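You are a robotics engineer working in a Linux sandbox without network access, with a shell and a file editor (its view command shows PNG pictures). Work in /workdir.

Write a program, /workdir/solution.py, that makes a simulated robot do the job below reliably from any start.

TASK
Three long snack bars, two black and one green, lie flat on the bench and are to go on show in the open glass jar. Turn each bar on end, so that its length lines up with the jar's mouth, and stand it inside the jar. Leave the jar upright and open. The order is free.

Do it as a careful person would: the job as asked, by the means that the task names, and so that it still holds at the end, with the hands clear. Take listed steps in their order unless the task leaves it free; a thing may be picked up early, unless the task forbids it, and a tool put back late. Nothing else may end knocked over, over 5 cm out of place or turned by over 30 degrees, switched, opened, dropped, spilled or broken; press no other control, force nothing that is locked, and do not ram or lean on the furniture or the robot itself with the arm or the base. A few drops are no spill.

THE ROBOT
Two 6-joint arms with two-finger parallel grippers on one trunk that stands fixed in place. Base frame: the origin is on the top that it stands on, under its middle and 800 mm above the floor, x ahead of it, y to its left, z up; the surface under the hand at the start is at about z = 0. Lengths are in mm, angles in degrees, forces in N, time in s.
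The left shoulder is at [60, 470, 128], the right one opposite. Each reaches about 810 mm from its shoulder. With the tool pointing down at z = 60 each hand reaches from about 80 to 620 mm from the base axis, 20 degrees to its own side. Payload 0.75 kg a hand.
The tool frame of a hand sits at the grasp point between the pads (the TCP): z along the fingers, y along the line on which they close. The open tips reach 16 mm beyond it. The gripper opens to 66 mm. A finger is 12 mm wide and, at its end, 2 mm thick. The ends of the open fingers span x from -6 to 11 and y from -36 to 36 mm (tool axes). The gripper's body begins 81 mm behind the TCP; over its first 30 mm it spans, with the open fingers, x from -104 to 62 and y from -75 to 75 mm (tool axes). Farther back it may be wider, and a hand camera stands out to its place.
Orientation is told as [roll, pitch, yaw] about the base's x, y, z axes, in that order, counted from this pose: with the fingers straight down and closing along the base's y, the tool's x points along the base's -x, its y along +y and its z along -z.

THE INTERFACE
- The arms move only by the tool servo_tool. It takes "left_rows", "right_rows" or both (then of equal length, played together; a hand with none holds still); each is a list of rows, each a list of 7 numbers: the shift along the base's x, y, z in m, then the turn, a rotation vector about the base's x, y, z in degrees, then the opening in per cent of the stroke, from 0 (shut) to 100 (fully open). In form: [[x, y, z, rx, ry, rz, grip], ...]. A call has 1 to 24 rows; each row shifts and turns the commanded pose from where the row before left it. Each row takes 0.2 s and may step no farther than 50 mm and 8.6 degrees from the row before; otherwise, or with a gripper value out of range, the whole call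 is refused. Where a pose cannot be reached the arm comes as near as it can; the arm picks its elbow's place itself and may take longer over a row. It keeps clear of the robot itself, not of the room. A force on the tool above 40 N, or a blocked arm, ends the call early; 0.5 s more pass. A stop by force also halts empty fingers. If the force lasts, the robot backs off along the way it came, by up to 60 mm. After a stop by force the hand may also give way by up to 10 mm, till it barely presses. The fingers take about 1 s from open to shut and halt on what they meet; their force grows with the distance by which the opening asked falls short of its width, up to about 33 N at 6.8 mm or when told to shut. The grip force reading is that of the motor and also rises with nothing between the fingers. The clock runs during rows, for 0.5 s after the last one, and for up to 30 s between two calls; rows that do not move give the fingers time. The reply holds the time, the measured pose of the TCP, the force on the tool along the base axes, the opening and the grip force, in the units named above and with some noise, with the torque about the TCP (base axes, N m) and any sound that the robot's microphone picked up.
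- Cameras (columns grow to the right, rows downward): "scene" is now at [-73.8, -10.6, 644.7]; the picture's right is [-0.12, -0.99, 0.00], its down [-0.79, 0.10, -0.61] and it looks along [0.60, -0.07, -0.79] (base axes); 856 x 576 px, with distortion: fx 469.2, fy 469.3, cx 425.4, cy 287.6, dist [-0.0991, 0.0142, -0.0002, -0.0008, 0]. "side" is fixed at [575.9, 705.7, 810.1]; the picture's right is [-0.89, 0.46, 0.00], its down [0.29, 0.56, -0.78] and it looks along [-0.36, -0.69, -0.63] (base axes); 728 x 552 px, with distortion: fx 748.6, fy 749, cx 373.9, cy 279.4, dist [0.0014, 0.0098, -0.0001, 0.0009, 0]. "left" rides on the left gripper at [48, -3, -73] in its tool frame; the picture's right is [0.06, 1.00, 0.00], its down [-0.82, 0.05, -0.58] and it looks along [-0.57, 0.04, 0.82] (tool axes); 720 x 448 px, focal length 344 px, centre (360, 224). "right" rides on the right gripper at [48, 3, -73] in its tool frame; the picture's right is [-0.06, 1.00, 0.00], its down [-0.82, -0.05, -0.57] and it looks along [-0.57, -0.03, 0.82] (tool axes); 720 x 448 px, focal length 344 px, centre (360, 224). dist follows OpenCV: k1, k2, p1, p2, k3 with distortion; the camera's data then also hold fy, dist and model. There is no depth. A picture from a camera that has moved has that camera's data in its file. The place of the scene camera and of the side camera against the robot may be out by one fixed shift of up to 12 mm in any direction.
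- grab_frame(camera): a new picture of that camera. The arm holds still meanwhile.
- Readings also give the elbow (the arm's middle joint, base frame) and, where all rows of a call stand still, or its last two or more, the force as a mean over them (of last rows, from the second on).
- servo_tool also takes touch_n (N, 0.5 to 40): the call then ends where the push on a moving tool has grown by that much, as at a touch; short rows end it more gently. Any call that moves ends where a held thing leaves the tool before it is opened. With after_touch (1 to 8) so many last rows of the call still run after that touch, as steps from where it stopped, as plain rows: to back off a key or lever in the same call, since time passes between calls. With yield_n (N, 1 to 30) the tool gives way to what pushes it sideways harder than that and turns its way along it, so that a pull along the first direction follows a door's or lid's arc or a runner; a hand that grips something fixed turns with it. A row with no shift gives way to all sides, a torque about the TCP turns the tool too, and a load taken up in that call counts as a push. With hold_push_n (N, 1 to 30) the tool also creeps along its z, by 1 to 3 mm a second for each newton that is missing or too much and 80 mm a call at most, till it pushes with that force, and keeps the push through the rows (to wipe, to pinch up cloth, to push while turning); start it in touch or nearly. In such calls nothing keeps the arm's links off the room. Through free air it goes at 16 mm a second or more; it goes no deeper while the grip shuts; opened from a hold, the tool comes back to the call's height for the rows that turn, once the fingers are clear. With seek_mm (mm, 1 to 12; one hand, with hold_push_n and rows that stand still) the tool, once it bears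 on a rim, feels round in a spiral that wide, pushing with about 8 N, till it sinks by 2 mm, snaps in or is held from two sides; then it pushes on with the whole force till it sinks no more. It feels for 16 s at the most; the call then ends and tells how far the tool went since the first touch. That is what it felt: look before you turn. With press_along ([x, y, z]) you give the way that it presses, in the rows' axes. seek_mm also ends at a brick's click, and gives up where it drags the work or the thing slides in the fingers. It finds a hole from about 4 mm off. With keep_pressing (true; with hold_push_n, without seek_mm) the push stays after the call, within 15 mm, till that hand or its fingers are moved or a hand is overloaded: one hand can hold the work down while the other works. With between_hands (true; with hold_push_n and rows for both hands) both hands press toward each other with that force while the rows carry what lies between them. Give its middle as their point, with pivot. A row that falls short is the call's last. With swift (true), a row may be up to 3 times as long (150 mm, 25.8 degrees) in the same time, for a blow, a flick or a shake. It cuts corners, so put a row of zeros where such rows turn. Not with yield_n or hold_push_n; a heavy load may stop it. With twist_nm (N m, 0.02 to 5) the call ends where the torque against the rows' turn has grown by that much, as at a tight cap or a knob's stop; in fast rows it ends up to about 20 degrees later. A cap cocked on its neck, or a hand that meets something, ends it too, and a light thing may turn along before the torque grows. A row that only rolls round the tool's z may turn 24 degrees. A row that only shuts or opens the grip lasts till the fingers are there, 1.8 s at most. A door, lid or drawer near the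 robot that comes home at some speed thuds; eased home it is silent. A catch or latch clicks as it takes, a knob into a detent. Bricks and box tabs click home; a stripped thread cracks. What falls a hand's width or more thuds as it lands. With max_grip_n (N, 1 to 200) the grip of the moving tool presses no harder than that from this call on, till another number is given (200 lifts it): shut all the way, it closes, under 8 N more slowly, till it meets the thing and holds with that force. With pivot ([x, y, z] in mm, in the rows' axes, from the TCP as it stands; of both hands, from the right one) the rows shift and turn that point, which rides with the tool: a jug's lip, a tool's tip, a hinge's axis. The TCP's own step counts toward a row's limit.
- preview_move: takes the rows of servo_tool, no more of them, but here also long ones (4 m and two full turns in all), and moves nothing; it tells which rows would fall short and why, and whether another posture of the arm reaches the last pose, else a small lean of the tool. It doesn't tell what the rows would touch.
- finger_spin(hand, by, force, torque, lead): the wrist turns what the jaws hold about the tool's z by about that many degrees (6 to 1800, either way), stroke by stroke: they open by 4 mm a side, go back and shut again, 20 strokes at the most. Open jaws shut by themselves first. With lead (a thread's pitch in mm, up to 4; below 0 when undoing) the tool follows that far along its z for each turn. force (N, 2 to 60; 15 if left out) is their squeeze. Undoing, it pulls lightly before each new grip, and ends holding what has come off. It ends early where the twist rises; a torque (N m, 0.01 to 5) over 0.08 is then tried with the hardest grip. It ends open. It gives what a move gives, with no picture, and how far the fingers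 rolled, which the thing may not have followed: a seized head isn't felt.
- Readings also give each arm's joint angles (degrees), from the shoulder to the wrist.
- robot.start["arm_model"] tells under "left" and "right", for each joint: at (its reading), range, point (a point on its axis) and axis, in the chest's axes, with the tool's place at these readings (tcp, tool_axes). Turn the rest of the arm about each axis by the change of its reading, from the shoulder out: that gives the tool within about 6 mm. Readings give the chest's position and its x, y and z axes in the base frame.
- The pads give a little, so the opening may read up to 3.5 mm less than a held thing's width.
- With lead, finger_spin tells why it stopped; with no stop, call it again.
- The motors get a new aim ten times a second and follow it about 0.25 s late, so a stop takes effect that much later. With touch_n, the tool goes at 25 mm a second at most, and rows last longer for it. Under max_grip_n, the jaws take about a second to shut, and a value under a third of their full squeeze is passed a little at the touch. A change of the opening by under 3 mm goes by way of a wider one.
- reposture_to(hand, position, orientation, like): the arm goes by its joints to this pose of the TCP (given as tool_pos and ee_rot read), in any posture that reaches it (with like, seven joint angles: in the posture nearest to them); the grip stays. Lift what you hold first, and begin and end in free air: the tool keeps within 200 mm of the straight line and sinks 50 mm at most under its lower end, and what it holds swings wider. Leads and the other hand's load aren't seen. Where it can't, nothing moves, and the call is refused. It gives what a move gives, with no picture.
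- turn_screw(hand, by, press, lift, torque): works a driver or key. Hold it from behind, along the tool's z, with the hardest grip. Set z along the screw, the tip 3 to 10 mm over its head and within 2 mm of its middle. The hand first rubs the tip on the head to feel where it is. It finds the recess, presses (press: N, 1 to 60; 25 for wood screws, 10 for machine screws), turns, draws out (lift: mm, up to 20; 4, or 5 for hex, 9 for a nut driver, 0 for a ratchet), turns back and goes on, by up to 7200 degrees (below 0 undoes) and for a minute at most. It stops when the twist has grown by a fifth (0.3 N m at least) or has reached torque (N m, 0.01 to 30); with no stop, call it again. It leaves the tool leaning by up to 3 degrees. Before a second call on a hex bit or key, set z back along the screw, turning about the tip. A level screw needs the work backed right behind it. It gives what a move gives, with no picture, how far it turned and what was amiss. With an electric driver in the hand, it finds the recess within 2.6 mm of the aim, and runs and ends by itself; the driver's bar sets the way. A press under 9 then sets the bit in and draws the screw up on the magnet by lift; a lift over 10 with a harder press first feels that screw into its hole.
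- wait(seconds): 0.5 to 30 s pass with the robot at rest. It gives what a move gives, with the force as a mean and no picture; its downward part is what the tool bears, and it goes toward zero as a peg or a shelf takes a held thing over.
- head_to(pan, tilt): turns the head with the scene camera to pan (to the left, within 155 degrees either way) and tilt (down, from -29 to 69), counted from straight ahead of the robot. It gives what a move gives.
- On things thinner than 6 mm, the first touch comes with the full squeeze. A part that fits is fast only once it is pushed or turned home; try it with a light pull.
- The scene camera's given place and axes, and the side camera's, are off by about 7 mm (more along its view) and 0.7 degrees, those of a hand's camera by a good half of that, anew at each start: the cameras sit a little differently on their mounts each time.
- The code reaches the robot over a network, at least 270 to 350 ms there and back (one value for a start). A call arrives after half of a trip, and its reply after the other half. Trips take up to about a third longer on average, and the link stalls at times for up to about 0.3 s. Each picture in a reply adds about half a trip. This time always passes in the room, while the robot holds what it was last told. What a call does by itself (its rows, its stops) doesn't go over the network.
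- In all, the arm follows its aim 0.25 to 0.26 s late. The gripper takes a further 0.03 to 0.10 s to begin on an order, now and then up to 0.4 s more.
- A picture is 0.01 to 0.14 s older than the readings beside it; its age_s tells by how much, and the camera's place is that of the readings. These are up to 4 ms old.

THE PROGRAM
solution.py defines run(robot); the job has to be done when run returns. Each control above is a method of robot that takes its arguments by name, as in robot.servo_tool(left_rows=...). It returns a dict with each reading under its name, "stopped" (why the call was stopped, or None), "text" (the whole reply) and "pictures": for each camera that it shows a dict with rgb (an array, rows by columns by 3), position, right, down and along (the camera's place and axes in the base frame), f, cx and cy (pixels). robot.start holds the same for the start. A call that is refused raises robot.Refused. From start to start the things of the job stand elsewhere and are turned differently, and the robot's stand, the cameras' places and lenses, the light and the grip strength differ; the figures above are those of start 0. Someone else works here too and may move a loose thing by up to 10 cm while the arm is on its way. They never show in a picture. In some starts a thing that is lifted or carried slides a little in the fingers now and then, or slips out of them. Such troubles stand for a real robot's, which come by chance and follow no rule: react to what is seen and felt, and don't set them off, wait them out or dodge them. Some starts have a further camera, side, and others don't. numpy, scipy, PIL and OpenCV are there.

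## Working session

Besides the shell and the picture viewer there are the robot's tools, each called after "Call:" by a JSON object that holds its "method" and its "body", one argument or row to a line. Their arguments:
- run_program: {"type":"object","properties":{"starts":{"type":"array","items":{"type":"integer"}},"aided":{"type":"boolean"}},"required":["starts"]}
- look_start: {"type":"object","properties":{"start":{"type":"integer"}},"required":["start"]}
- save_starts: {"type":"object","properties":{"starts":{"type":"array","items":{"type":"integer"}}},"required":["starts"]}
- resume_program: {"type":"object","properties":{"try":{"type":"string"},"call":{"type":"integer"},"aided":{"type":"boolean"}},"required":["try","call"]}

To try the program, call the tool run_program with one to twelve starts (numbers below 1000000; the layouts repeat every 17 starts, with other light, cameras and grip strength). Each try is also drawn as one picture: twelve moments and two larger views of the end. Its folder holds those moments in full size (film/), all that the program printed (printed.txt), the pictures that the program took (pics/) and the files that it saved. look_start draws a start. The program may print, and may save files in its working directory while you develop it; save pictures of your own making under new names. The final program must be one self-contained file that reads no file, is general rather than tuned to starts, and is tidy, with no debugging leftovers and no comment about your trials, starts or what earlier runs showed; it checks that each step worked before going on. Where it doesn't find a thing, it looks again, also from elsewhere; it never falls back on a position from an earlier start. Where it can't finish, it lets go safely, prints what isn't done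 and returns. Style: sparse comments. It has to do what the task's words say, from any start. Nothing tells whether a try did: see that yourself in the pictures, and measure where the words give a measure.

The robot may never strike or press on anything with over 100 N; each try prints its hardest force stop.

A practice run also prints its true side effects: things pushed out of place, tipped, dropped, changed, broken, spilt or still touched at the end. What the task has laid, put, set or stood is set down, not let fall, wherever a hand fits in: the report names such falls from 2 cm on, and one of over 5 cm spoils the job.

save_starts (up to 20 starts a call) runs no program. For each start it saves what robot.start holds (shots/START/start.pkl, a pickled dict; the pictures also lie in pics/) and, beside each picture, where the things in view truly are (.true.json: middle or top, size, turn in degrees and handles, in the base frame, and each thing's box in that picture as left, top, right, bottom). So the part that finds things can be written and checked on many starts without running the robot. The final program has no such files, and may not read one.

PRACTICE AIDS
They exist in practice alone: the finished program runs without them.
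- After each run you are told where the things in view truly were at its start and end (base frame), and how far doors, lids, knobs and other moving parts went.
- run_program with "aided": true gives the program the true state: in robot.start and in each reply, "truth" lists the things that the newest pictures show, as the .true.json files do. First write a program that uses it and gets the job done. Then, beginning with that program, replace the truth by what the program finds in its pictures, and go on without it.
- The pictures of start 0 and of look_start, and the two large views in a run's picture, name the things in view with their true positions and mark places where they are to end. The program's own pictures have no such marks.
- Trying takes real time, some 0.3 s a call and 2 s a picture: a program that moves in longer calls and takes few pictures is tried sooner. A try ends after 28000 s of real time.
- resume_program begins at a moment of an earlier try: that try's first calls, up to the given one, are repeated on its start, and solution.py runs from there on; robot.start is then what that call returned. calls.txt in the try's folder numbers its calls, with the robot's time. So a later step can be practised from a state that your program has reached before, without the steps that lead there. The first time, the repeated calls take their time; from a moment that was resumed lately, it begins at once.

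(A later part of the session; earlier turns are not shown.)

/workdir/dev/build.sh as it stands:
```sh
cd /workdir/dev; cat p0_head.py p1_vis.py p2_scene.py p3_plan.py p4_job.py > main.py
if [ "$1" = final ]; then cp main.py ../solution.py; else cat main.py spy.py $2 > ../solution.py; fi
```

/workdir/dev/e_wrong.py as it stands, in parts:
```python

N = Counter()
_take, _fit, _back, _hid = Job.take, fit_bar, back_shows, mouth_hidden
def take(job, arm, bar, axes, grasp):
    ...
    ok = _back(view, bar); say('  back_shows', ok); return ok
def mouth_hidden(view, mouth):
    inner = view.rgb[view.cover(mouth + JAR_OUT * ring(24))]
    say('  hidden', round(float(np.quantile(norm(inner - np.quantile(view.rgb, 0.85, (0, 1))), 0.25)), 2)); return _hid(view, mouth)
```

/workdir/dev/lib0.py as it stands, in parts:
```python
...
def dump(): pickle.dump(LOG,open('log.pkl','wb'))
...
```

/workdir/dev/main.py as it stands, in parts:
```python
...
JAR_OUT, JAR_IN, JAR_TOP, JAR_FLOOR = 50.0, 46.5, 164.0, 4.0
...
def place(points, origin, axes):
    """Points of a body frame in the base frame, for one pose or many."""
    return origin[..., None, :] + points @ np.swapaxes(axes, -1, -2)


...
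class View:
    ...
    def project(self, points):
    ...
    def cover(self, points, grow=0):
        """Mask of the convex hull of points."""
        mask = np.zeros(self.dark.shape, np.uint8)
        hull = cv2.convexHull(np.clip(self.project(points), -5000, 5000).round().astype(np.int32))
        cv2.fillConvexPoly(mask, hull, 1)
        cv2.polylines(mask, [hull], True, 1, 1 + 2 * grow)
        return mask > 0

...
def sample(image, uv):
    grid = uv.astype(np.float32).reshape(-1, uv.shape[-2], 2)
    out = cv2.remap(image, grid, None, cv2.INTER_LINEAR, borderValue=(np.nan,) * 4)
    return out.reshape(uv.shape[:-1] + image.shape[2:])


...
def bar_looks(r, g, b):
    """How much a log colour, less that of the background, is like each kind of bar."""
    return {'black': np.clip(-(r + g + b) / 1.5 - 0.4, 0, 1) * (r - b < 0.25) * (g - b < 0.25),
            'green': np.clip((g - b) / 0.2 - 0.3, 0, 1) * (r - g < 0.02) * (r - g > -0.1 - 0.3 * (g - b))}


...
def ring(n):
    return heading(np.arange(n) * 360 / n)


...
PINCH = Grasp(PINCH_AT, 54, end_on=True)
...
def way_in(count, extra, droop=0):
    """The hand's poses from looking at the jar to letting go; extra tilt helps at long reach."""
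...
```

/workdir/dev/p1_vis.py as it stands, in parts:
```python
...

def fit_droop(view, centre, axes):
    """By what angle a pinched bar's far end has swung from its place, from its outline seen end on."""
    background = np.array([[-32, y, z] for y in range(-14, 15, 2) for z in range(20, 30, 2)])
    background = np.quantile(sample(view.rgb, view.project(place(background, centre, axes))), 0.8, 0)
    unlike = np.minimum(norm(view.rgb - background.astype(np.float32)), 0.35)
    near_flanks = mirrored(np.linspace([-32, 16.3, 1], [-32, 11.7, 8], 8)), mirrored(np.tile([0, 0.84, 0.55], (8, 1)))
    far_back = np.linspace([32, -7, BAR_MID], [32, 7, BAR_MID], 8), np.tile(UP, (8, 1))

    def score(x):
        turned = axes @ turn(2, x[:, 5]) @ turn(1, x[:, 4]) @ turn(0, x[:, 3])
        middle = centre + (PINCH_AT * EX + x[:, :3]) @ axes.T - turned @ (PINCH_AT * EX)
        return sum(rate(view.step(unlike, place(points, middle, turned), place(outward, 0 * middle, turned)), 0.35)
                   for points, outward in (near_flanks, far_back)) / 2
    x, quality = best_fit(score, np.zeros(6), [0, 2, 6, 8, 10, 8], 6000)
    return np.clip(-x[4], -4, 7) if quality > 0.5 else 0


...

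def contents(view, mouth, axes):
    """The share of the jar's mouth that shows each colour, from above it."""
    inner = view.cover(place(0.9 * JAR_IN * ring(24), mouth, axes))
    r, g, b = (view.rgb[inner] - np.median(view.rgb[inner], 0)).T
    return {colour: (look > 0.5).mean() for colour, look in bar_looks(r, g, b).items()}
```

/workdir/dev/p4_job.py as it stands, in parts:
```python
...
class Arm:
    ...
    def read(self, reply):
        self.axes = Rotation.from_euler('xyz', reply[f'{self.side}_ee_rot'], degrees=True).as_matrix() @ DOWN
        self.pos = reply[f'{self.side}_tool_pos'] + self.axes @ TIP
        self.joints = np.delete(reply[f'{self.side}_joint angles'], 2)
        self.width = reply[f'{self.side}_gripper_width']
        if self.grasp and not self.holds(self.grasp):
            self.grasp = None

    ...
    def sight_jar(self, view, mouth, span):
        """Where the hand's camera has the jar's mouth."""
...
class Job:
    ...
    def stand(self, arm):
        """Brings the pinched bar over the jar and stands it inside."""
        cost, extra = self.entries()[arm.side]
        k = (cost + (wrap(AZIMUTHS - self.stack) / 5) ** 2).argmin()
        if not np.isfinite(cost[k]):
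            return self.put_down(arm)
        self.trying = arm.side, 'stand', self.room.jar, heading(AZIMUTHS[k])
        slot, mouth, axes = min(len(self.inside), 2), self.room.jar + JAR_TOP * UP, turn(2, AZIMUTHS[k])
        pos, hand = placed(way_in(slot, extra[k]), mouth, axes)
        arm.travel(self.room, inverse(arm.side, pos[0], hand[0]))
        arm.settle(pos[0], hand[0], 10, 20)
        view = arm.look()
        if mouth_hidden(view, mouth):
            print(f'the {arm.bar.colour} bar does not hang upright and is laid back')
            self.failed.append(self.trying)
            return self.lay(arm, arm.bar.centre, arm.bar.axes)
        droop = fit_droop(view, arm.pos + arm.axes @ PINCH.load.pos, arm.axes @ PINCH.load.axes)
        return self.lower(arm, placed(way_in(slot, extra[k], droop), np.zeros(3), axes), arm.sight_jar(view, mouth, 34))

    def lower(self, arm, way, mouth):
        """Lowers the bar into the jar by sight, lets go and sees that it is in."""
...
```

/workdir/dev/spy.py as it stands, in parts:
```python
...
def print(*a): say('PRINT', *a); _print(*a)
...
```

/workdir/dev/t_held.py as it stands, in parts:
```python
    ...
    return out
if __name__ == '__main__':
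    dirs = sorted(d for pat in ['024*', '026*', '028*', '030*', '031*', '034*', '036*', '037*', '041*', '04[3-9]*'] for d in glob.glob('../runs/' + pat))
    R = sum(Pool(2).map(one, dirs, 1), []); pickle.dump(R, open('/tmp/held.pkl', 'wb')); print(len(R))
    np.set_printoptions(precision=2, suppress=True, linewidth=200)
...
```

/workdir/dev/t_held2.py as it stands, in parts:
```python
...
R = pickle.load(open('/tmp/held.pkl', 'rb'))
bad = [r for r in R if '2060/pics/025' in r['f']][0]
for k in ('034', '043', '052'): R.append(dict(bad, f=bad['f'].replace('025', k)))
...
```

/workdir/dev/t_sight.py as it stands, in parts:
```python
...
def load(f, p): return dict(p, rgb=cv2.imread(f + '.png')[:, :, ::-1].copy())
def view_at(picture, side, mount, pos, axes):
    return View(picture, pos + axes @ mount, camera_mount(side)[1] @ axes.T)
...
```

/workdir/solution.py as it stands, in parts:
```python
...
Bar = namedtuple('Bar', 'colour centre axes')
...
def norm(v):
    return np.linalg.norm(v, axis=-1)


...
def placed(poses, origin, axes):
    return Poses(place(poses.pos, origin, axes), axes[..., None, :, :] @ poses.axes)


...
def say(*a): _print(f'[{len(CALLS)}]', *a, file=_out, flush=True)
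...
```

```bash
cd /workdir && for s in 2060 2049 2064; do echo == $s; grep -E "TEST|shifted|forced|back_shows|hidden|PRINT|TAKE|LAY|STOP|settle|fit_bar|grip 0|SURVEY" runs/051_start$s/out.txt | cut -c1-150; done; grep truth runs/051_start2064/out.txt | tail -3 | cut -c1-400; grep -E "released|fit_jar" runs/051_start2064/out.txt | cut -c1-220
```

```text
== 2060
[3] SURVEY [205.7 -99.5  -0. ] [('b', 341, -365, 57), ('g', 310, 66, 123), ('b', 126, -336, 142)] inside 0
[3] TEST green 1
[3]   belief shifted
[3] TAKE right green [255. 150.] 123
[7]   back_shows False
[7]   fit_bar [-2.5 -5.7 -5. ] [-1.6  7.2 -1.1] 0
[7] PRINT the green bar is not seen where it was
[10] SURVEY [205.7 -99.5   0. ] [('b', 341, -365, 57), ('g', 310, 66, 123), ('b', 127, -336, 142)] inside 0
[10] TEST green 2
[10] TAKE right green [310.  66.] 123
[14]   back_shows True
[14]   fit_bar [45.8 -0.2 -1.9] [-1.8  4.3 -0.2] 1.19
[14] PRINT the green bar is not seen where it was
[18] SURVEY [205.8 -99.7  -0. ] [('b', 340, -365, 57), ('g', 267, 122, 122), ('b', 127, -336, 142)] inside 0
[18] TEST green 3
[18] TAKE right green [267. 122.] 122
[22]   back_shows True
[22]   fit_bar [-4.5 -5.  -0.9] [-2.   1.9 -0.3] 1.23
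[25]   back_shows True
[25]   fit_bar [1.  1.  2.8] [-0.3 -3.1 -0.2] 1.14
[28]   grip 0 33.3 [296.2  80.5   7.1] [-4.6, -4.4, 4.8]
[32]   hidden 0.07
[57] SURVEY [204.4 -98.5  -0. ] [('b', 341, -365, 57), ('b', 127, -337, 142)] inside 1
[57] TEST black 1
[57] TAKE right black [ 127. -337.] -38
[61]   back_shows True
[61]   fit_bar [-7.6 -2.6 -5.4] [-5.1  4.3  0.1] 1.06
[64]   back_shows True
[64]   fit_bar [ 4.  -0.9  2.1] [-0.1 -3.7 -0.1] 1.02
[64]   far end forced
[68] PRINT the right arm does not get where it should
[71] SURVEY [204.4 -98.4   0. ] [('b', 340, -366, 57), ('b', 126, -336, 142)] inside 1
[71] TEST black 3
[71] TAKE right black [ 126. -336.] -38
[75]   back_shows True
[75]   fit_bar [-7.  -2.9 -4.8] [-5.6  3.2  0.4] 1.07
[78]   back_shows True
[78]   fit_bar [ 3.8 -0.6  1.9] [ 1.5 -2.6 -0.6] 1.0
[81]   grip 0 33.0 [  83.1 -307.6    4.4] [-1.4, 0.7, 4.8]
[86]   hidden 0.11
[105] SURVEY [204.5 -98.4   0. ] [('b', 341, -365, 57)] inside 2
[105] TAKE right black [ 341. -365.] 57 0 -5 66.0
[109]   fit_bar [ 7.6 -0.1 -4.7] [ 0.2 -0.6  0.4] 0.81
[113] STOP touch
[114]   grip 0 33.4 [ 343.  -358.7    0.8] [-4.0, -1.2, -0.6]
[115] LAY [ 410. -360.   10.] 150
[120] STOP touch
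[124] SURVEY [204.4 -98.4  -0. ] [('b', 416, -361, 149)] inside 2
[124] TEST black 4
[124] TAKE right black [ 416. -361.] -31
[128]   back_shows True
[128]   fit_bar [-7.5 -1.3 -4.6] [ 0.5  4.  -0.1] 0.89
[130]   back_shows True
[130]   fit_bar [ 2.6 -0.5  3.3] [ 0.7 -3.7  0.6] 0.96
[132]   grip 0 33.5 [ 368.4 -335.7    5.5] [0.6, 3.9, 4.7]
[137]   hidden 0.11
[157] SURVEY [204.4 -98.4  -0. ] [] inside 3
== 2049
[3] SURVEY [ 210.5 -105.    -0. ] [('b', 387, -296, 3), ('g', 391, 84, 20), ('b', 185, -221, 8)] inside 0
[3] TEST black 1
[3]   belief shifted
[3] TAKE right black [ 487. -291.] 3
[7]   back_shows False
[7]   fit_bar [  3.2  -5.8 -17.3] [-8.3  8.1  5. ] 0
[7] PRINT the black bar is not seen where it was
[10] SURVEY [ 210.8 -103.8   -0. ] [('b', 387, -296, 3), ('g', 391, 84, 20), ('b', 185, -221, 8)] inside 0
[10] TEST black 2
[10] TAKE right black [ 387. -296.] 3
[14]   back_shows True
[14]   fit_bar [  2.  -10.2  -2.1] [ 0.9  4.5 -2.7] 0.85
[17]   back_shows True
[17]   fit_bar [3.6 1.9 2.2] [ 0.5 -4.   1.2] 0.89
[17]   far end forced
[20]   grip 0 33.0 [ 442.3 -301.9    8. ] [-8.6, -3.7, 3.1]
[26]   hidden 1.61
[26] PRINT the black bar does not hang upright and is laid back
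[26] LAY [ 386.9 -296.1   10. ] 3
[32] STOP touch
[36] SURVEY [ 210.6 -103.9    0. ] [('b', 283, -298, 4), ('g', 391, 84, 20), ('b', 186, -221, 8)] inside 0
[36] TEST black 3
[36] TAKE right black [ 186. -221.] 8
[40]   back_shows True
[40]   fit_bar [-15.5  48.8  -7.9] [7.8 3.2 4.3] 0.79
[40] PRINT the black bar is not seen where it was
[43] SURVEY [ 210.5 -104.8    0. ] [('b', 284, -298, 3), ('g', 391, 84, 20), ('b', 125, -183, 8)] inside 0
[43] TAKE right black [ 284. -298.] 3 0 -5 66.0
[47]   fit_bar [ 0.4 -3.2 -1.1] [5.4 1.4 0. ] 0.85
[51] STOP touch
[52]   grip 0 33.3 [ 283.8 -302.1    2.1] [-2.4, -2.3, 3.3]
[53] LAY [370. -80.  10.] -75
[58] STOP touch
[63] SURVEY [ 213.5 -105.7    0. ] [('b', 368, -81, 105), ('g', 391, 84, 20), ('b', 125, -183, 8)] inside 0
[63] TEST black 4
[63] TAKE right black [368. -81.] 105
[67]   back_shows True
[67]   fit_bar [-2.1 -6.3  2.5] [-2.3  2.  -1.4] 1.04
[69]   back_shows True
[69]   fit_bar [ 2.  -0.3  1.2] [ 0.4 -2.8 -0.5] 1.05
[71]   grip 0 33.2 [ 386.9 -127.3    9.7] [-2.6, -1.7, 4.8]
[75]   hidden 0.12
[96] SURVEY [ 210.7 -104.3    0. ] [('g', 391, 84, 19), ('b', 125, -183, 8)] inside 1
[96] TAKE left green [391.  84.] -161 0 -5 66.0
[101]   fit_bar [-8.1 -1.2 -5.8] [ 0.3 -2.9 -4.5] 0.64
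[104] STOP touch
[105] STOP touch
[106]   grip 0 33.2 [396.5  88.7   1. ] [7.1, -9.3, 4.5]
[107] LAY [330.  40.  10.] -75
[111] STOP touch
[116] SURVEY [ 210.5 -104.5   -0. ] [('g', 329, 39, 110), ('b', 125, -183, 8)] inside 1
[116] TEST green 1
[116]   belief shifted
[116] TAKE right green [294. 132.] 110
[120]   back_shows False
[120]   fit_bar [ 1.4 -4.2 -4.1] [-1.3  8.7 -0.5] 0
[120] PRINT the green bar is not seen where it was
[123] SURVEY [ 210.6 -104.5    0. ] [('g', 329, 39, 110), ('b', 125, -183, 8)] inside 1
[123] TEST green 2
[123] TAKE right green [329.  39.] 110
[127]   back_shows True
[127]   fit_bar [-0.8 -5.3  2.9] [-1.9  0.5 -1. ] 1.15
[130]   back_shows True
[130]   fit_bar [-0.   0.4  1.6] [ 1.2 -2.3 -0. ] 1.07
[130]   far end forced
[132]   grip 0 33.3 [319.6  84.6   9.5] [-9.3, -12.4, 4.8]
[137]   hidden 1.3
[137] PRINT the green bar does not hang upright and is laid back
[137] LAY [328.7  38.6  10. ] 110
[141] STOP touch
[145] SURVEY [ 210.1 -104.6    0. ] [('b', 125, -183, 8), ('g', 358, -52, 110)] inside 1
[145] TEST green 3
[145] TAKE right green [358. -52.] 110
[149]   back_shows True
[149]   fit_bar [-1.5 -5.4  2.8] [-1.5  0.9 -1.2] 1.18
[151]   back_shows True
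[151]   fit_bar [0.1 0.3 1.4] [ 0.8 -2.5 -0.1] 1.08
[153]   grip 0 33.1 [378.6 -98.2  10.6] [4.1, 0.5, 4.9]
[157]   hidden 0.14
[174] SURVEY [ 210.7 -104.6   -0. ] [('b', 125, -183, 8)] inside 2
[174] TAKE right black [ 125. -183.] -172 0 -25 66.0
[179]   fit_bar [-1.4  4.8  0. ] [ 7.5  1.7 -1.6] 0.96
[182] STOP touch
[183]   grip 0 33.3 [ 126.5 -187.5    3.7] [0.0, 2.2, 0.6]
[185] LAY [370. -80.  10.] -75
[190] STOP touch
[195] SURVEY [ 210.6 -104.9   -0. ] [('b', 366, -74, 104)] inside 2
[195] TEST black 5
[195] TAKE right black [366. -74.] 104
[199]   back_shows True
[199]   fit_bar [-1.  -6.9  3.5] [-3.4  1.2 -1.4] 1.03
[201]   back_shows True
[201]   fit_bar [0.6 0.2 0.1] [-0.4 -2.  -0.4] 1.0
[203]   grip 0 33.2 [ 382.8 -120.4   10. ] [0.6, 0.2, 4.6]
[207]   hidden 0.15
[223] SURVEY [ 210.7 -104.3    0. ] [] inside 3
== 2064
[3] SURVEY [343.  -41.1   0. ] [('b', 321, -254, 15), ('b', 301, -176, 8), ('g', 299, 179, 45)] inside 0
[3] TEST black 1
[3]   belief shifted
[3] TAKE right black [ 400. -162.] 8
[7]   back_shows False
[7]   fit_bar [-11.8  -5.1 -20.3] [4.2 9.1 1.9] 0
[7] PRINT the black bar is not seen where it was
[10] SURVEY [342.9 -41.1   0. ] [('b', 321, -254, 15), ('b', 301, -176, 8), ('g', 299, 179, 45)] inside 0
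[10] TEST black 2
[10] TAKE right black [ 301. -176.] 8
[14]   back_shows True
[14]   fit_bar [-20.5 -11.  -17. ] [ 3.6  7.5 -3. ] 0.9
[16]   back_shows False
[16]   fit_bar [ 6.4 -1.4  9.8] [ 3.5 -2.8 -0.6] 0
[16]   far end forced
[16] PRINT the black bar is not seen where it was
[19] SURVEY [344.8 -37.   -0. ] [('b', 321, -254, 15), ('b', 371, -143, 8), ('g', 299, 179, 45)] inside 0
[19] TEST black 3
[19] TAKE right black [ 371. -143.] 8
[23]   back_shows True
[23]   fit_bar [-17.8  -9.5 -17. ] [ 4.3  7.7 -2.7] 0.91
[25]   back_shows True
[25]   fit_bar [4.8 3.2 7.2] [ 1.  -4.4  1.6] 0.92
[27]   grip 0 32.9 [ 312.5 -155.4   -0.4] [-2.4, -7.7, 4.4]
[33]   hidden 0.06
[36]   settle [ 1.1 -0.5 -0.9] [-0.2  0.  -0.1] [-6.2, -21.2, -13.7]
[60] SURVEY [344.9 -37.   -0. ] [('b', 321, -254, 15), ('g', 299, 179, 45)] inside 1
[60] TEST green 1
[60]   belief shifted
[60] TAKE right green [370. 250.] 45
[64]   back_shows False
[64]   fit_bar [-2.5  6.9 -6.2] [4.5 9.  0.3] 0
[64] PRINT the green bar is not seen where it was
[67] SURVEY [344.8 -37.   -0. ] [('b', 321, -254, 15), ('g', 299, 179, 45)] inside 1
[67] TEST green 2
[67] TAKE right green [299. 179.] 45
[71]   back_shows True
[71]   fit_bar [-7.4  3.1 -8.4] [ 3.9  5.4 -1.6] 0.98
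[75]   back_shows True
[75]   fit_bar [3.  0.5 6.6] [ 0.9 -3.7  0.5] 0.87
[75]   far end forced
[77]   settle [1.7 0.2 0.5] [-0.2 -0.2 -0.3] [-6.6, -27.9, 1.9]
[78]   grip 0 33.2 [330.2 211.9   8. ] [-6.3, -22.9, 2.7]
[82]   settle [ 0.8 -2.3  1.2] [-0.3  0.1 -0.2] [5.6, 22.5, 12.7]
[83]   hidden 0.42
[84]   settle [-1.9  0.5  1.7] [-0.3 -0.2  0.1] [5.7, 20.4, 9.2]
[87]   settle [1.2 0.3 0.1] [ 0.2  0.2 -0.2] [-6.2, -22.0, -15.1]
[90]   settle [-1.1 -0.1 -0.9] [-0.1  0.1  0.3] [7.0, 21.3, 8.0]
[105] SURVEY [340.3 -40.3   0. ] [('b', 321, -254, 15)] inside 2
[105] TAKE right black [ 321. -254.] 15 0 -5 66.0
[109]   fit_bar [-1.9 13.4 -1. ] [ 5.  -2.2 -1.9] 0.83
[113] STOP touch
[114]   grip 0 33.1 [ 313.7 -242.     4.7] [-4.8, -4.6, 0.0]
[115] LAY [ 330. -200.   10.] -15
[120] STOP touch
[124] SURVEY [340.5 -40.4   0. ] [('b', 335, -207, 167)] inside 2
[124] TEST black 4
[124] TAKE right black [ 335. -207.] -13
[128]   back_shows True
[128]   fit_bar [-14.8 -14.2 -18.5] [-2.6  7.6 -2.7] 1.09
[130]   back_shows True
[130]   fit_bar [2.8 4.7 7.1] [ 1.5 -4.   1.2] 1.09
[133]   grip 0 33.1 [ 273.9 -201.    -3.2] [-2.0, -10.6, 4.1]
[138]   settle [-1.9  1.1 -0.5] [0.1 0.2 0.3] [4.4, 23.7, 11.8]
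[139]   hidden 0.09
[142]   settle [ 1.5 -1.2 -1.4] [-0.1 -0.2 -0.2] [-4.2, -19.2, -12.0]
[161] SURVEY [339.8 -39.6  -0. ] [] inside 3
[105]   truth [('ses', [377, -38, 67], 2, 80), ('gla', [347, -38, 82], 75, 0), ('pea', [339, -38, 57], 3, 56), ('ses', [322, -255, 10], 14, 0)] [([30, 0, 67], 2, 80), ([-8, 0, 57], 3, 56)]
[124]   truth [('ses', [377, -38, 67], 2, 80), ('gla', [347, -38, 82], 75, 0), ('pea', [339, -38, 57], 3, 56), ('ses', [337, -207, 10], 167, 0)] [([30, 0, 67], 2, 80), ([-8, 0, 57], 3, 56)]
[161]   truth [('ses', [375, -38, 67], 179, 80), ('gla', [345, -37, 82], 72, 0), ('pea', [344, -38, 61], 179, 63), ('ses', [317, -34, 66], 179, 78)] [([30, -1, 67], -1, 80), ([-1, -1, 61], -1, 63), ([-28, 3, 66], -1, 78)]
[33]   fit_jar [-12.2  10.6  -2.6] 0.69 [([-62, -4, 265], 0, 85)]
[37]   fit_jar [ 2.6 -3.4 -0.1] 0.65 [([0, 3, 253], 0, 89)]
[41]   fit_jar [-0.8 -1.4 -0. ] 0.69 [([13, 2, 170], 1, 86)]
[45]   fit_jar [-0.  -1.1  0.8] 0.66 [([16, 0, 126], 1, 83)]
[48]   released from [([16, 0, 126], 1, 83)]
[49]   released from [([16, 0, 126], 1, 83)]
[53]   released from [([16, 0, 126], 1, 83)]
[57]   fit_jar [-2.   6.2  2.1] 0.64 [([30, 1, 67], 3, 82)]
[83]   fit_jar [-25.  -13.2  -6.8] 0.38 [([30, 1, 67], 3, 82), ([-55, -4, 364], -3, 85)]
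[85]   fit_jar [13.  22.6 13.5] 0.37 [([30, 1, 67], 3, 82), ([-26, -21, 345], -2, 85)]
[88]   fit_jar [ 7.  -2.3  0.5] 0.37 [([30, 1, 67], 3, 82), ([-11, 1, 356], -3, 84)]
[91]   fit_jar [-4.6  0.3 -1.5] 0.39 [([30, 1, 67], 3, 82), ([-3, 0, 291], -1, 83)]
[95]   fit_jar [-1.1 -0.3 -8.6] 0.39 [([30, 1, 67], 3, 82), ([16, 2, 227], -1, 74)]
[98]   released from [([30, 1, 67], 3, 82), ([16, 2, 227], -1, 74)]
[102]   fit_jar [ 1.5  3.8 -2.7] 0.73 [([30, 0, 67], 2, 80), ([-8, 0, 57], 3, 56)]
[139]   fit_jar [-7.6 14.2 -4.7] 0.74 [([30, 0, 67], 2, 80), ([-8, 0, 57], 3, 56), ([-67, -7, 265], -6, 87)]
[143]   fit_jar [ 1.3 -1.5  1.2] 0.72 [([30, 0, 67], 2, 80), ([-8, 0, 57], 3, 56), ([-26, 1, 250], -6, 89)]
[146]   fit_jar [-1.4 -2.6 -2. ] 0.84 [([30, 0, 67], 2, 80), ([-8, 0, 57], 3, 56), ([-26, 4, 178], -5, 89)]
[151]   fit_jar [ 0.5 -1.   0.7] 0.69 [([30, 0, 67], 2, 80), ([-8, 0, 57], 3, 56), ([-22, 3, 130], -5, 83)]
[154]   released from [([30, 0, 67], 2, 80), ([-8, 0, 57], 3, 56), ([-22, 3, 130], -5, 83)]
[158]   fit_jar [ 0.5  6.5 -0.2] 0.65 [([30, -1, 67], -1, 80), ([-1, -1, 61], -1, 63), ([-28, 3, 66], -1, 78)]
```

View /workdir/runs/051_start2049/film.png

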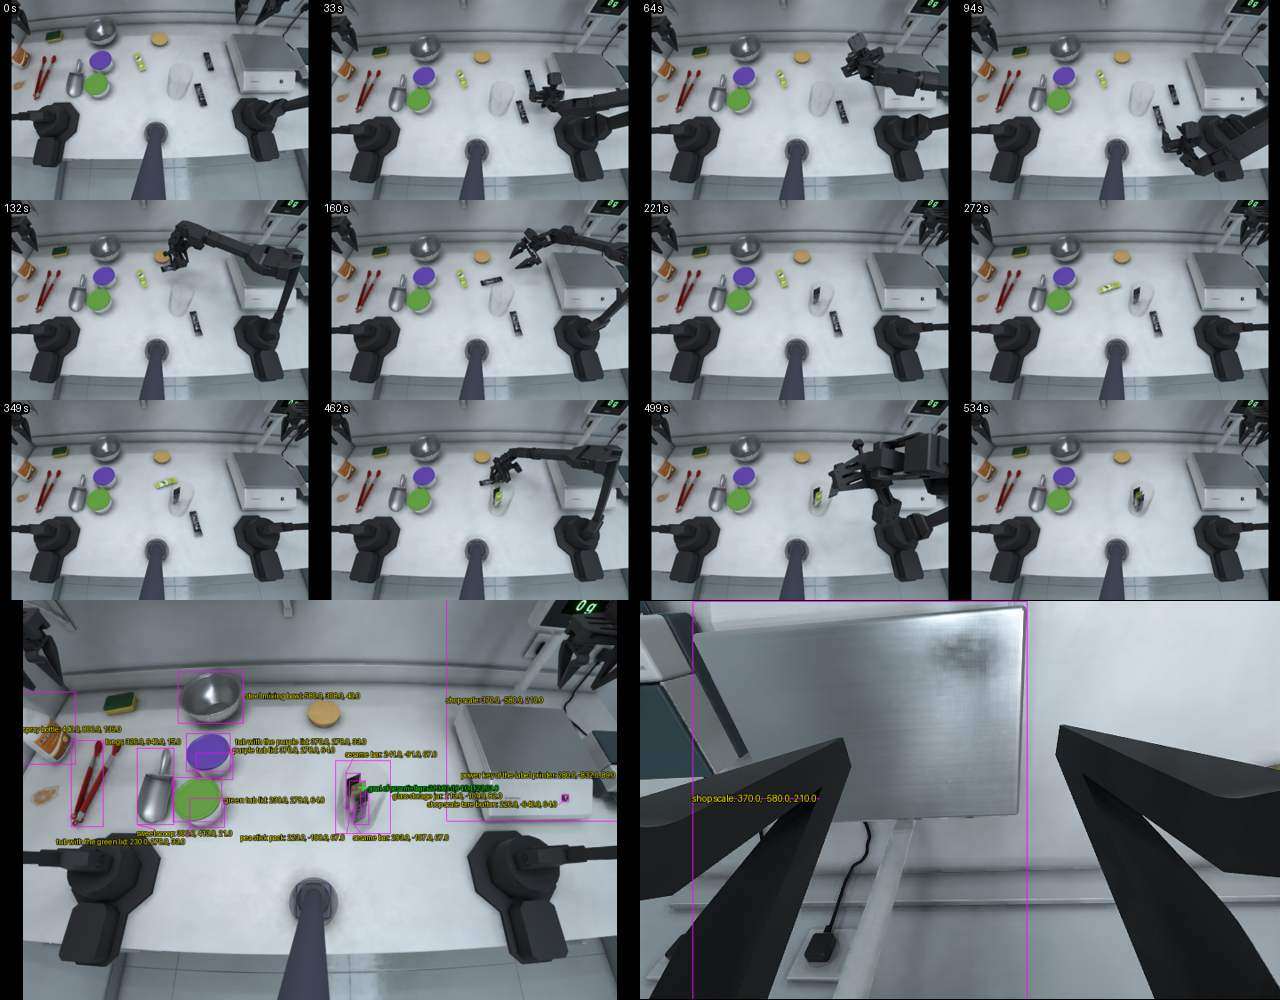

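```bash
cd /workdir && python3 -c "
from PIL import Image
n=['051_start2064/my_083_right','051_start2049/my_026_right','051_start2049/my_137_right','051_start2064/my_016_right']
im=Image.new('RGB',(1440,896))
for i,k in enumerate(n): im.paste(Image.open(f'runs/{k}.png'),(720*(i%2),448*(i//2)))
im.save('/tmp/z.png')
"
```

```text
(no output)
```

View /tmp/z.png

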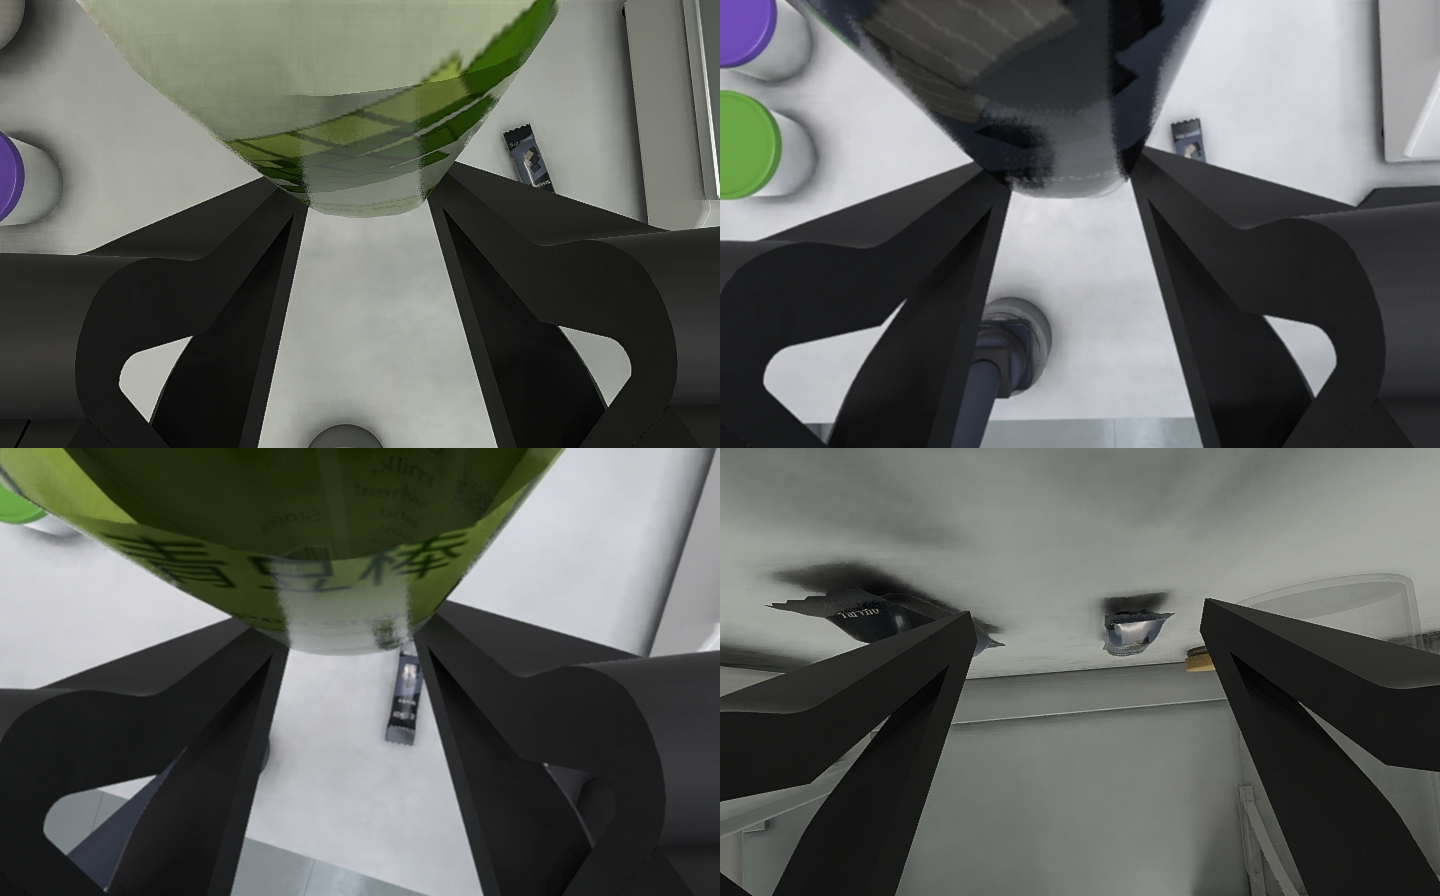

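```bash
cd /workdir/dev && cat > t_held3.py <<'EOF'
from t_sight import *
import t_held
np.set_printoptions(precision=2, suppress=True, linewidth=200)
R = pickle.load(open('/tmp/held.pkl', 'rb'))
bad = [r for r in R if '2060/pics/025' in r['f']][0]
for k in ('034', '043', '052'): R.append(dict(bad, f=bad['f'].replace('025', k)))
if not os.path.exists('/tmp/held2.pkl'): pickle.dump(sum((t_held.one(d) for d in glob.glob('../runs/05[01]*')), []), open('/tmp/held2.pkl', 'wb'))
R += pickle.load(open('/tmp/held2.pkl', 'rb'))
def one(r):
    pos, hand = way_in(0, 0)
    view = view_at(load(r['f'], r['p']), r['side'], r['mount'], pos[0], hand[0])
    centre, axes = pos[0] + hand[0] @ PINCH.load.pos, hand[0] @ PINCH.load.axes
    pts = np.array([[-32, y, z] for y in range(-14, 15, 2) for z in range(20, 30, 2)])
    bg = np.quantile(sample(view.rgb, view.project(place(pts, centre, axes))), 0.8, 0)
    held = sample(view.rgb, view.project(place(np.array([[-40, y, z] for y in range(-8, 9, 2) for z in range(0, 7)], float), centre, axes))) - bg
    green = np.median(held[:, 1] - held[:, 2]) > 0.08
    d = view.rgb[view.cover(JAR_OUT * ring(24))] - bg
    look = bar_looks(*d.T)['green' if green else 'black']
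    return green, look.mean(), (look > 0).mean(), (look > .2).mean(), (look > .5).mean()
if __name__ == '__main__':
    A = np.array(Pool(2).map(one, R))
    for g in (0, 1):
        I = np.flatnonzero(A[:, 0] == g); print(g, len(I))
        for i in I[np.argsort(-A[I, 3])][:10]: print('  ', R[i]['f'][8:], A[i, 1:])
EOF
time python3 t_held3.py
```

```text
0 126
   051_start2049/pics/033_right [0.99 1.   1.   1.  ]
   051_start2064/pics/106_right [0.32 0.42 0.4  0.35]
   045_start1107/pics/130_right [0.29 0.68 0.36 0.24]
   049_start2057/pics/128_right [0.28 0.51 0.33 0.27]
   047_start2042/pics/103_right [0.26 0.66 0.33 0.21]
   043_start1053/pics/106_left [0.3  0.33 0.32 0.31]
   044_start1054/pics/095_right [0.29 0.37 0.32 0.28]
   051_start2049/pics/169_right [0.23 0.3  0.3  0.28]
   047_start2046/pics/078_right [0.27 0.41 0.3  0.27]
   049_start2063/pics/064_right [0.27 0.4  0.3  0.27]
1 63
   049_start2060/pics/052_right [0.89 1.   0.95 0.86]
   049_start2060/pics/043_right [0.88 1.   0.91 0.86]
   049_start2060/pics/034_right [0.88 1.   0.91 0.85]
   049_start2060/pics/025_right [0.88 1.   0.9  0.85]
   048_start2047/pics/078_right [0.22 0.24 0.24 0.21]
   048_start2055/pics/129_right [0.17 0.2  0.2  0.17]
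   044_start2030/pics/023_right [0.15 0.17 0.17 0.14]
   044_start1054/pics/157_right [0.15 0.15 0.15 0.15]
   048_start2053/pics/022_right [0.12 0.15 0.14 0.11]
   049_start2059/pics/156_right [0.13 0.15 0.14 0.13]
real	0m12.556s
user	0m14.095s
sys	0m0.512s
```

```bash
cd /workdir/dev && sed -i "s|    green = np.median(held\[:, 1\] - held\[:, 2\]) > 0.08|    green = int(sys.argv[1])|; s|for g in (0, 1):|for g in (int(sys.argv[1]),):|" t_held3.py && python3 t_held3.py 1 && python3 t_held3.py 0
```

```text
1 189
   049_start2060/pics/052_right [0.89 1.   0.95 0.86]
   051_start2064/pics/106_right [0.62 0.99 0.95 0.48]
   051_start2049/pics/169_right [0.83 0.98 0.95 0.83]
   049_start2060/pics/043_right [0.88 1.   0.91 0.86]
   049_start2060/pics/034_right [0.88 1.   0.91 0.85]
   049_start2060/pics/025_right [0.88 1.   0.9  0.85]
   048_start2047/pics/078_right [0.22 0.24 0.24 0.21]
   048_start2055/pics/129_right [0.17 0.2  0.2  0.17]
   044_start2030/pics/023_right [0.15 0.17 0.17 0.14]
   049_start2060/pics/104_right [0.14 0.17 0.16 0.14]
0 189
   051_start2049/pics/033_right [0.99 1.   1.   1.  ]
   051_start2064/pics/106_right [0.32 0.42 0.4  0.35]
   045_start1107/pics/130_right [0.29 0.68 0.36 0.24]
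   047_start2042/pics/219_right [0.25 0.7  0.34 0.19]
   045_start1107/pics/276_right [0.25 0.69 0.34 0.18]
   049_start2057/pics/128_right [0.28 0.51 0.33 0.27]
   047_start2042/pics/103_right [0.26 0.66 0.33 0.21]
   043_start1053/pics/106_left [0.3  0.33 0.32 0.31]
   044_start1054/pics/095_right [0.29 0.37 0.32 0.28]
   051_start2049/pics/169_right [0.23 0.3  0.3  0.28]
```

```bash
cd /workdir/dev && python3 - <<'EOF'
def sub(f, a, b):
    s = open(f).read(); assert s.count(a) == 1, (f, a); open(f, 'w').write(s.replace(a, b))
s = open('p1_vis.py').read()
a = s.index('def fit_droop('); b = s.index('    near_flanks =')
s = s[:a] + '''def backdrop(view, bar):
    """Log colour of the bench where it shows between the fingers, beside a pinched bar."""
    points = place(np.array([[-32, y, z] for y in range(-14, 15, 2) for z in range(20, 30, 2)]), bar.centre, bar.axes)
    return np.quantile(sample(view.rgb, view.project(points)), 0.8, 0).astype(np.float32)


def fit_droop(view, bar):
    """By what angle a pinched bar's far end has swung from its place, from its outline seen end on."""
    _, centre, axes = bar
    unlike = np.minimum(norm(view.rgb - backdrop(view, bar)), 0.35)
''' + s[b:]
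a = s.index('def mouth_hidden('); b = s.index('def contents(')
s = s[:a] + '''def hides_mouth(view, bar, mouth):
    """Whether a pinched bar hides the jar's mouth, which one that hangs upright does not."""
    inner = view.rgb[view.cover(mouth + JAR_OUT * ring(24))] - backdrop(view, bar)
    return (bar_looks(*inner.T)[bar.colour] > 0.2).mean() > 0.7


''' + s[b:]
open('p1_vis.py', 'w').write(s)
sub('p4_job.py', '''        if mouth_hidden(view, mouth):
            print(f'the {arm.bar.colour} bar''', '''        held = Bar(arm.bar.colour, arm.pos + arm.axes @ PINCH.load.pos, arm.axes @ PINCH.load.axes)
        if hides_mouth(view, held, mouth):
            print(f'the {held.colour} bar''')
sub('p4_job.py', '''        droop = fit_droop(view, arm.pos + arm.axes @ PINCH.load.pos, arm.axes @ PINCH.load.axes)
        return self.lower(arm, placed(way_in(slot, extra[k], droop), np.zeros(3), axes), arm.sight_jar(view, mouth, 34))
''', '''        way = placed(way_in(slot, extra[k], fit_droop(view, held)), np.zeros(3), axes)
        return self.lower(arm, way, arm.sight_jar(view, mouth, 34))
''')
s = open('e_wrong.py').read()
s = s[:s.index('def mouth_hidden')].replace('mouth_hidden', 'hides_mouth') + '''def hides_mouth(view, bar, mouth):
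    inner = view.rgb[view.cover(mouth + JAR_OUT * ring(24))] - backdrop(view, bar)
    say('  hidden', round(float((bar_looks(*inner.T)[bar.colour] > 0.2).mean()), 2)); return _hid(view, bar, mouth)
'''
s = s.replace('N = Counter()', 'N = Counter(black=1, green=1)')
open('e_wrong.py', 'w').write(s)
EOF
sh build.sh final && diff final_v5.py ../solution.py; awk 'length>120' ../solution.py; sh build.sh dev e_wrong.py
```

```text
225a226,234
> def back_shows(view, bar):
>     """Whether a bar seen end on has its back where it should; if not, its far end was taken for the near one."""
>     back = np.array([[x, y, BAR_MID] for x in range(-30, 31, 5) for y in range(-8, 9, 2)])
>     bench = mirrored(np.array([[x, y, -BAR_MID] for x in range(-70, -19, 5) for y in (28, 34)]))
>     back, bench = (sample(view.tint[bar.colour], view.project(place(p, bar.centre, bar.axes))) for p in (back, bench))
>     bench = bench[np.isfinite(bench)]
>     return bench.size > 0 and rate(back - np.quantile(bench, 0.25), 0.4) > 0.25
> 
> 
247c256,258
<     return Bar(bar.colour, *pose(x)), quality / OUTLINE[bar.colour]
---
>     seen = Bar(bar.colour, *pose(x))
>     return seen, 0 if end_on and not back_shows(view, seen) else quality / OUTLINE[bar.colour]
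> 
248a260,263
> def backdrop(view, bar):
>     """Log colour of the bench where it shows between the fingers, beside a pinched bar."""
>     points = place(np.array([[-32, y, z] for y in range(-14, 15, 2) for z in range(20, 30, 2)]), bar.centre, bar.axes)
>     return np.quantile(sample(view.rgb, view.project(points)), 0.8, 0).astype(np.float32)
250c265,266
< def fit_droop(view, centre, axes):
---
> 
> def fit_droop(view, bar):
252,254c268,269
<     background = np.array([[-32, y, z] for y in range(-8, 9, 2) for z in range(20, 30, 2)])
<     background = np.median(sample(view.rgb, view.project(place(background, centre, axes))), 0)
<     unlike = np.minimum(norm(view.rgb - background), 0.35)
---
>     _, centre, axes = bar
>     unlike = np.minimum(norm(view.rgb - backdrop(view, bar)), 0.35)
338a354,359
> def hides_mouth(view, bar, mouth):
>     """Whether a pinched bar hides the jar's mouth, which one that hangs upright does not."""
>     inner = view.rgb[view.cover(mouth + JAR_OUT * ring(24))] - backdrop(view, bar)
>     return (bar_looks(*inner.T)[bar.colour] > 0.2).mean() > 0.7
> 
> 
1173,1174c1194,1200
<         droop = fit_droop(view, arm.pos + arm.axes @ PINCH.load.pos, arm.axes @ PINCH.load.axes)
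<         return self.lower(arm, placed(way_in(slot, extra[k], droop), np.zeros(3), axes), arm.sight_jar(view, mouth, 34))
---
>         held = Bar(arm.bar.colour, arm.pos + arm.axes @ PINCH.load.pos, arm.axes @ PINCH.load.axes)
>         if hides_mouth(view, held, mouth):
>             print(f'the {held.colour} bar does not hang upright and is laid back')
>             self.failed.append(self.trying)
>             return self.lay(arm, arm.bar.centre, arm.bar.axes)
>         way = placed(way_in(slot, extra[k], fit_droop(view, held)), np.zeros(3), axes)
>         return self.lower(arm, way, arm.sight_jar(view, mouth, 34))
```

Call:
{"method": "run_program", "body": {
  "starts": [2064,2053,2059],
  "aided": true
}}

```text
start 2064: the program ran to its end; ended at 430 s after 202 calls; force stops 0; side effects: pea leans, it doesn't stand upright; picture: runs/052_start2064/film.png
truly, at the start (base frame, mm): sesame bar middle [302.0, -176.0, 10.0], turned -82.0 degrees; glass storage jar middle [347.0, -39.0, 82.0], turned -15.0 degrees; pea stick pack middle [301.0, 180.0, 10.0], turned -45.0 degrees; sesame bar middle [322.0, -255.0, 10.0], turned 104.0 degrees; purple tub lid middle [370.0, 354.0, 64.0], turned -90.0 degrees; green tub lid middle [230.0, 354.0, 64.0], turned -90.0 degrees; sweet scoop middle [300.0, 489.0, 21.0], turned 2.0 degrees; tub with the purple lid middle [370.0, 354.0, 33.0], turned -90.0 degrees; tub with the green lid middle [230.0, 354.0, 33.0], turned -90.0 degrees; tub with the white lid middle [606.0, 320.0, 463.0], turned -90.0 degrees; white tub lid middle [606.0, 320.0, 494.0], turned -90.0 degrees; tongs middle [326.0, 690.0, 15.0], turned 0.0 degrees; steel mixing bowl middle [580.0, 384.0, 40.0], turned -90.0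 degrees; shop scale middle [370.0, -530.0, 210.0], turned -90.0 degrees
truly, at the end (base frame, mm): sesame bar middle [365.0, -25.0, 67.0], turned 107.0 degrees; glass storage jar middle [336.0, -32.0, 82.0], turned -1.0 degrees; pea stick pack middle [336.0, -32.0, 52.0], turned -149.0 degrees; sesame bar middle [303.0, -31.0, 68.0], turned 94.0 degrees; shop scale middle [370.0, -530.0, 210.0], turned -90.0 degrees; purple tub lid middle [370.0, 354.0, 64.0], turned -90.0 degrees; shop scale tare button middle [226.0, -590.0, 64.0], slid to -0.0 (shut 0.0, open 2.0); green tub lid middle [230.0, 354.0, 64.0], turned -90.0 degrees; sweet scoop middle [300.0, 489.0, 21.0], turned 2.0 degrees; tub with the white lid middle [606.0, 320.0, 463.0], turned -90.0 degrees; white tub lid middle [606.0, 320.0, 494.0], turned -90.0 degrees; tub with the purple lid middle [370.0, 354.0, 33.0], turned -90.0 degrees; tub with the green lid middle [230.0, 354.0, 33.0], turned -90.0 degrees; tongs middle [326.0, 690.0, 15.0], turned 0.0 degrees; power key of the label printer middle [280.0, -782.0, 89.0], slid to -0.0 (shut 0.0, open 2.0); steel mixing bowl middle [580.0, 384.0, 40.0], turned -90.0 degrees
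truly, parts that move: shop scale tare button slides from 0 (shut) to 2 (open) mm: -0 at the start, -0 to -0 on the way, -0 at the end; power key of the label printer slides from 0 (shut) to 2 (open) mm: -0 at the start, -0 to -0 on the way, -0 at the end; green sweets key of the label printer slides from 0 (shut) to 2 (open) mm: -0 at the start, -0 to -0 on the way, -0 at the end; lid of the label printer turns from 0 (shut) to 105 (open) degrees: -0 at the start, -0 to -0 on the way, -0 at the end
the black bar is not seen where it was
the green bar does not hang upright and is laid back
the jar is not seen where it was
the jar is not seen where it was

start 2053: the program ran to its end; ended at 604 s after 276 calls; force stops 0; side effects: none; picture: runs/052_start2053/film.png
truly, at the start (base frame, mm): sesame bar middle [171.0, -284.0, 10.0], turned 113.0 degrees; glass storage jar middle [300.0, -205.0, 82.0], turned 91.0 degrees; pea stick pack middle [300.0, 10.0, 10.0], turned 116.0 degrees; sesame bar middle [487.0, -381.0, 10.0], turned -123.0 degrees; spray bottle trigger middle [403.0, 750.0, 225.0], turned to -0.0 degrees (shut 0.0, open 20.0); ink pad middle [606.0, 375.0, 438.0], turned -90.0 degrees; sweet scoop middle [300.0, 363.0, 21.0], turned 2.0 degrees; tongs middle [326.0, 590.0, 15.0], turned 0.0 degrees; purple tub lid middle [370.0, 228.0, 64.0], turned -90.0 degrees; green tub lid middle [230.0, 228.0, 64.0], turned -90.0 degrees; spray bottle middle [440.0, 750.0, 135.0], turned 0.0 degrees; tub with the purple lid middle [370.0, 228.0, 33.0], turned -90.0 degrees; tub with the green lid middle [230.0, 228.0, 33.0], turned -90.0 degrees; tub with the white lid middle [606.0, 220.0, 463.0], turned -90.0 degrees; white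 tub lid middle [606.0, 220.0, 494.0], turned -90.0 degrees; shop scale middle [370.0, -630.0, 210.0], turned -90.0 degrees
truly, at the end (base frame, mm): sesame bar middle [307.0, -188.0, 67.0], turned 101.0 degrees; glass storage jar middle [300.0, -206.0, 82.0], turned 93.0 degrees; pea stick pack middle [330.0, -196.0, 67.0], turned -77.0 degrees; sesame bar middle [289.0, -205.0, 67.0], turned 109.0 degrees; ink pad middle [606.0, 375.0, 438.0], turned -90.0 degrees; shop scale middle [370.0, -630.0, 210.0], turned -90.0 degrees; spray bottle trigger middle [403.0, 750.0, 225.0], turned to -0.0 degrees (shut 0.0, open 20.0); sweet scoop middle [300.0, 363.0, 21.0], turned 2.0 degrees; shop scale tare button middle [226.0, -690.0, 64.0], slid to -0.0 (shut 0.0, open 2.0); tongs middle [326.0, 590.0, 15.0], turned 0.0 degrees; purple tub lid middle [370.0, 228.0, 64.0], turned -90.0 degrees; green tub lid middle [230.0, 228.0, 64.0], turned -90.0 degrees; tub with the white lid middle [606.0, 220.0, 463.0], turned -90.0 degrees; spray bottle middle [440.0, 750.0, 135.0], turned 0.0 degrees; white tub lid middle [606.0, 220.0, 494.0], turned -90.0 degrees; tub with the purple lid middle [370.0, 228.0, 33.0], turned -90.0 degrees
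truly, parts that move: spray bottle trigger turns from 0 (shut) to 20 (open) degrees: -0 at the start, -0 to -0 on the way, -0 at the end; shop scale tare button slides from 0 (shut) to 2 (open) mm: -0 at the start, -0 to -0 on the way, -0 at the end; top drawer slides from 0 (shut) to 695 (open) mm: 0 at the start, 0 to 0 on the way, 0 at the end
the green bar does not hang upright and is laid back
the green bar has slipped out
the right arm stopped: stopped in row 2 (right hand): the held thing left the tool; the commanded pose is now the measured one
the right arm stopped: stopped in row 6 (right hand): the held thing left the tool; the commanded pose is now the measured one
the right arm stopped: stopped in row 6 (right hand): the held thing left the tool; the commanded pose is now the measured one
the black bar has slipped out
the right arm stopped: stopped in row 1 (right hand): the held thing left the tool; the commanded pose is now the measured one
the left arm stopped: stopped in row 6 (left hand): the held thing left the tool; the commanded pose is now the measured one
the right arm stopped: stopped in row 6 (right hand): the held thing left the tool; the commanded pose is now the measured one

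start 2059: the program ran to its end; ended at 544 s after 252 calls; force stops 2, the hardest at 41 N; side effects: none; picture: runs/052_start2059/film.png
truly, at the start (base frame, mm): sesame bar middle [254.0, -228.0, 10.0], turned -78.0 degrees; glass storage jar middle [422.0, -32.0, 82.0], turned -68.0 degrees; pea stick pack middle [162.0, 171.0, 10.0], turned 128.0 degrees; sesame bar middle [353.0, -355.0, 10.0], turned -11.0 degrees; stock card middle [586.0, 530.0, 430.0], turned -90.0 degrees; purple tub lid middle [370.0, 374.0, 64.0], turned -90.0 degrees; green tub lid middle [230.0, 374.0, 64.0], turned -90.0 degrees; ink pad middle [606.0, 375.0, 438.0], turned -90.0 degrees; spray bottle trigger middle [403.0, 750.0, 225.0], turned to -0.0 degrees (shut 0.0, open 20.0); sweet scoop middle [300.0, 509.0, 21.0], turned 2.0 degrees; tub with the purple lid middle [370.0, 374.0, 33.0], turned -90.0 degrees; tub with the green lid middle [230.0, 374.0, 33.0], turned -90.0 degrees; tongs middle [326.0, 590.0, 15.0], turned 0.0 degrees; rubber stamp middle [606.0, 680.0, 469.0], turned -90.0 degrees; spray bottle middle [440.0, 750.0, 135.0], turned 0.0 degrees; tub with the white lid middle [606.0, 220.0, 463.0], turned -90.0 degrees
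truly, at the end (base frame, mm): sesame bar middle [419.0, -23.0, 67.0], turned -4.0 degrees; glass storage jar middle [420.0, -32.0, 82.0], turned -63.0 degrees; pea stick pack middle [407.0, -45.0, 67.0], turned 13.0 degrees; sesame bar middle [421.0, -2.0, 67.0], turned -4.0 degrees; stock card middle [586.0, 530.0, 430.0], turned -90.0 degrees; ink pad middle [606.0, 375.0, 438.0], turned -90.0 degrees; purple tub lid middle [370.0, 374.0, 64.0], turned -90.0 degrees; green tub lid middle [230.0, 374.0, 64.0], turned -90.0 degrees; shop scale middle [370.0, -630.0, 210.0], turned -90.0 degrees; sweet scoop middle [300.0, 509.0, 21.0], turned 2.0 degrees; tub with the purple lid middle [370.0, 374.0, 33.0], turned -90.0 degrees; tub with the green lid middle [230.0, 374.0, 33.0], turned -90.0 degrees; tongs middle [326.0, 590.0, 15.0], turned 0.0 degrees; rubber stamp middle [606.0, 680.0, 469.0], turned -90.0 degrees; tub with the white lid middle [606.0, 220.0, 463.0], turned -90.0 degrees; spray bottle middle [440.0, 750.0, 135.0], turned 0.0 degrees
truly, parts that move: spray bottle trigger turns from 0 (shut) to 20 (open) degrees: -0 at the start, -0 to -0 on the way, -0 at the end; top drawer slides from 0 (shut) to 695 (open) mm: 0 at the start, 0 to 0 on the way, 0 at the end
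the black bar does not hang upright and is laid back
the right arm stopped: stopped in row 1 (right hand): the force on the tool passed its limit at 41 N (the readings are from after the stop); the commanded pose is now the measured one
the right arm stopped: stopped in row 1 (right hand): the force on the tool passed its limit at 40 N (the readings are from after the stop); the commanded pose is now the measured one
the green bar does not hang upright and is laid back
```

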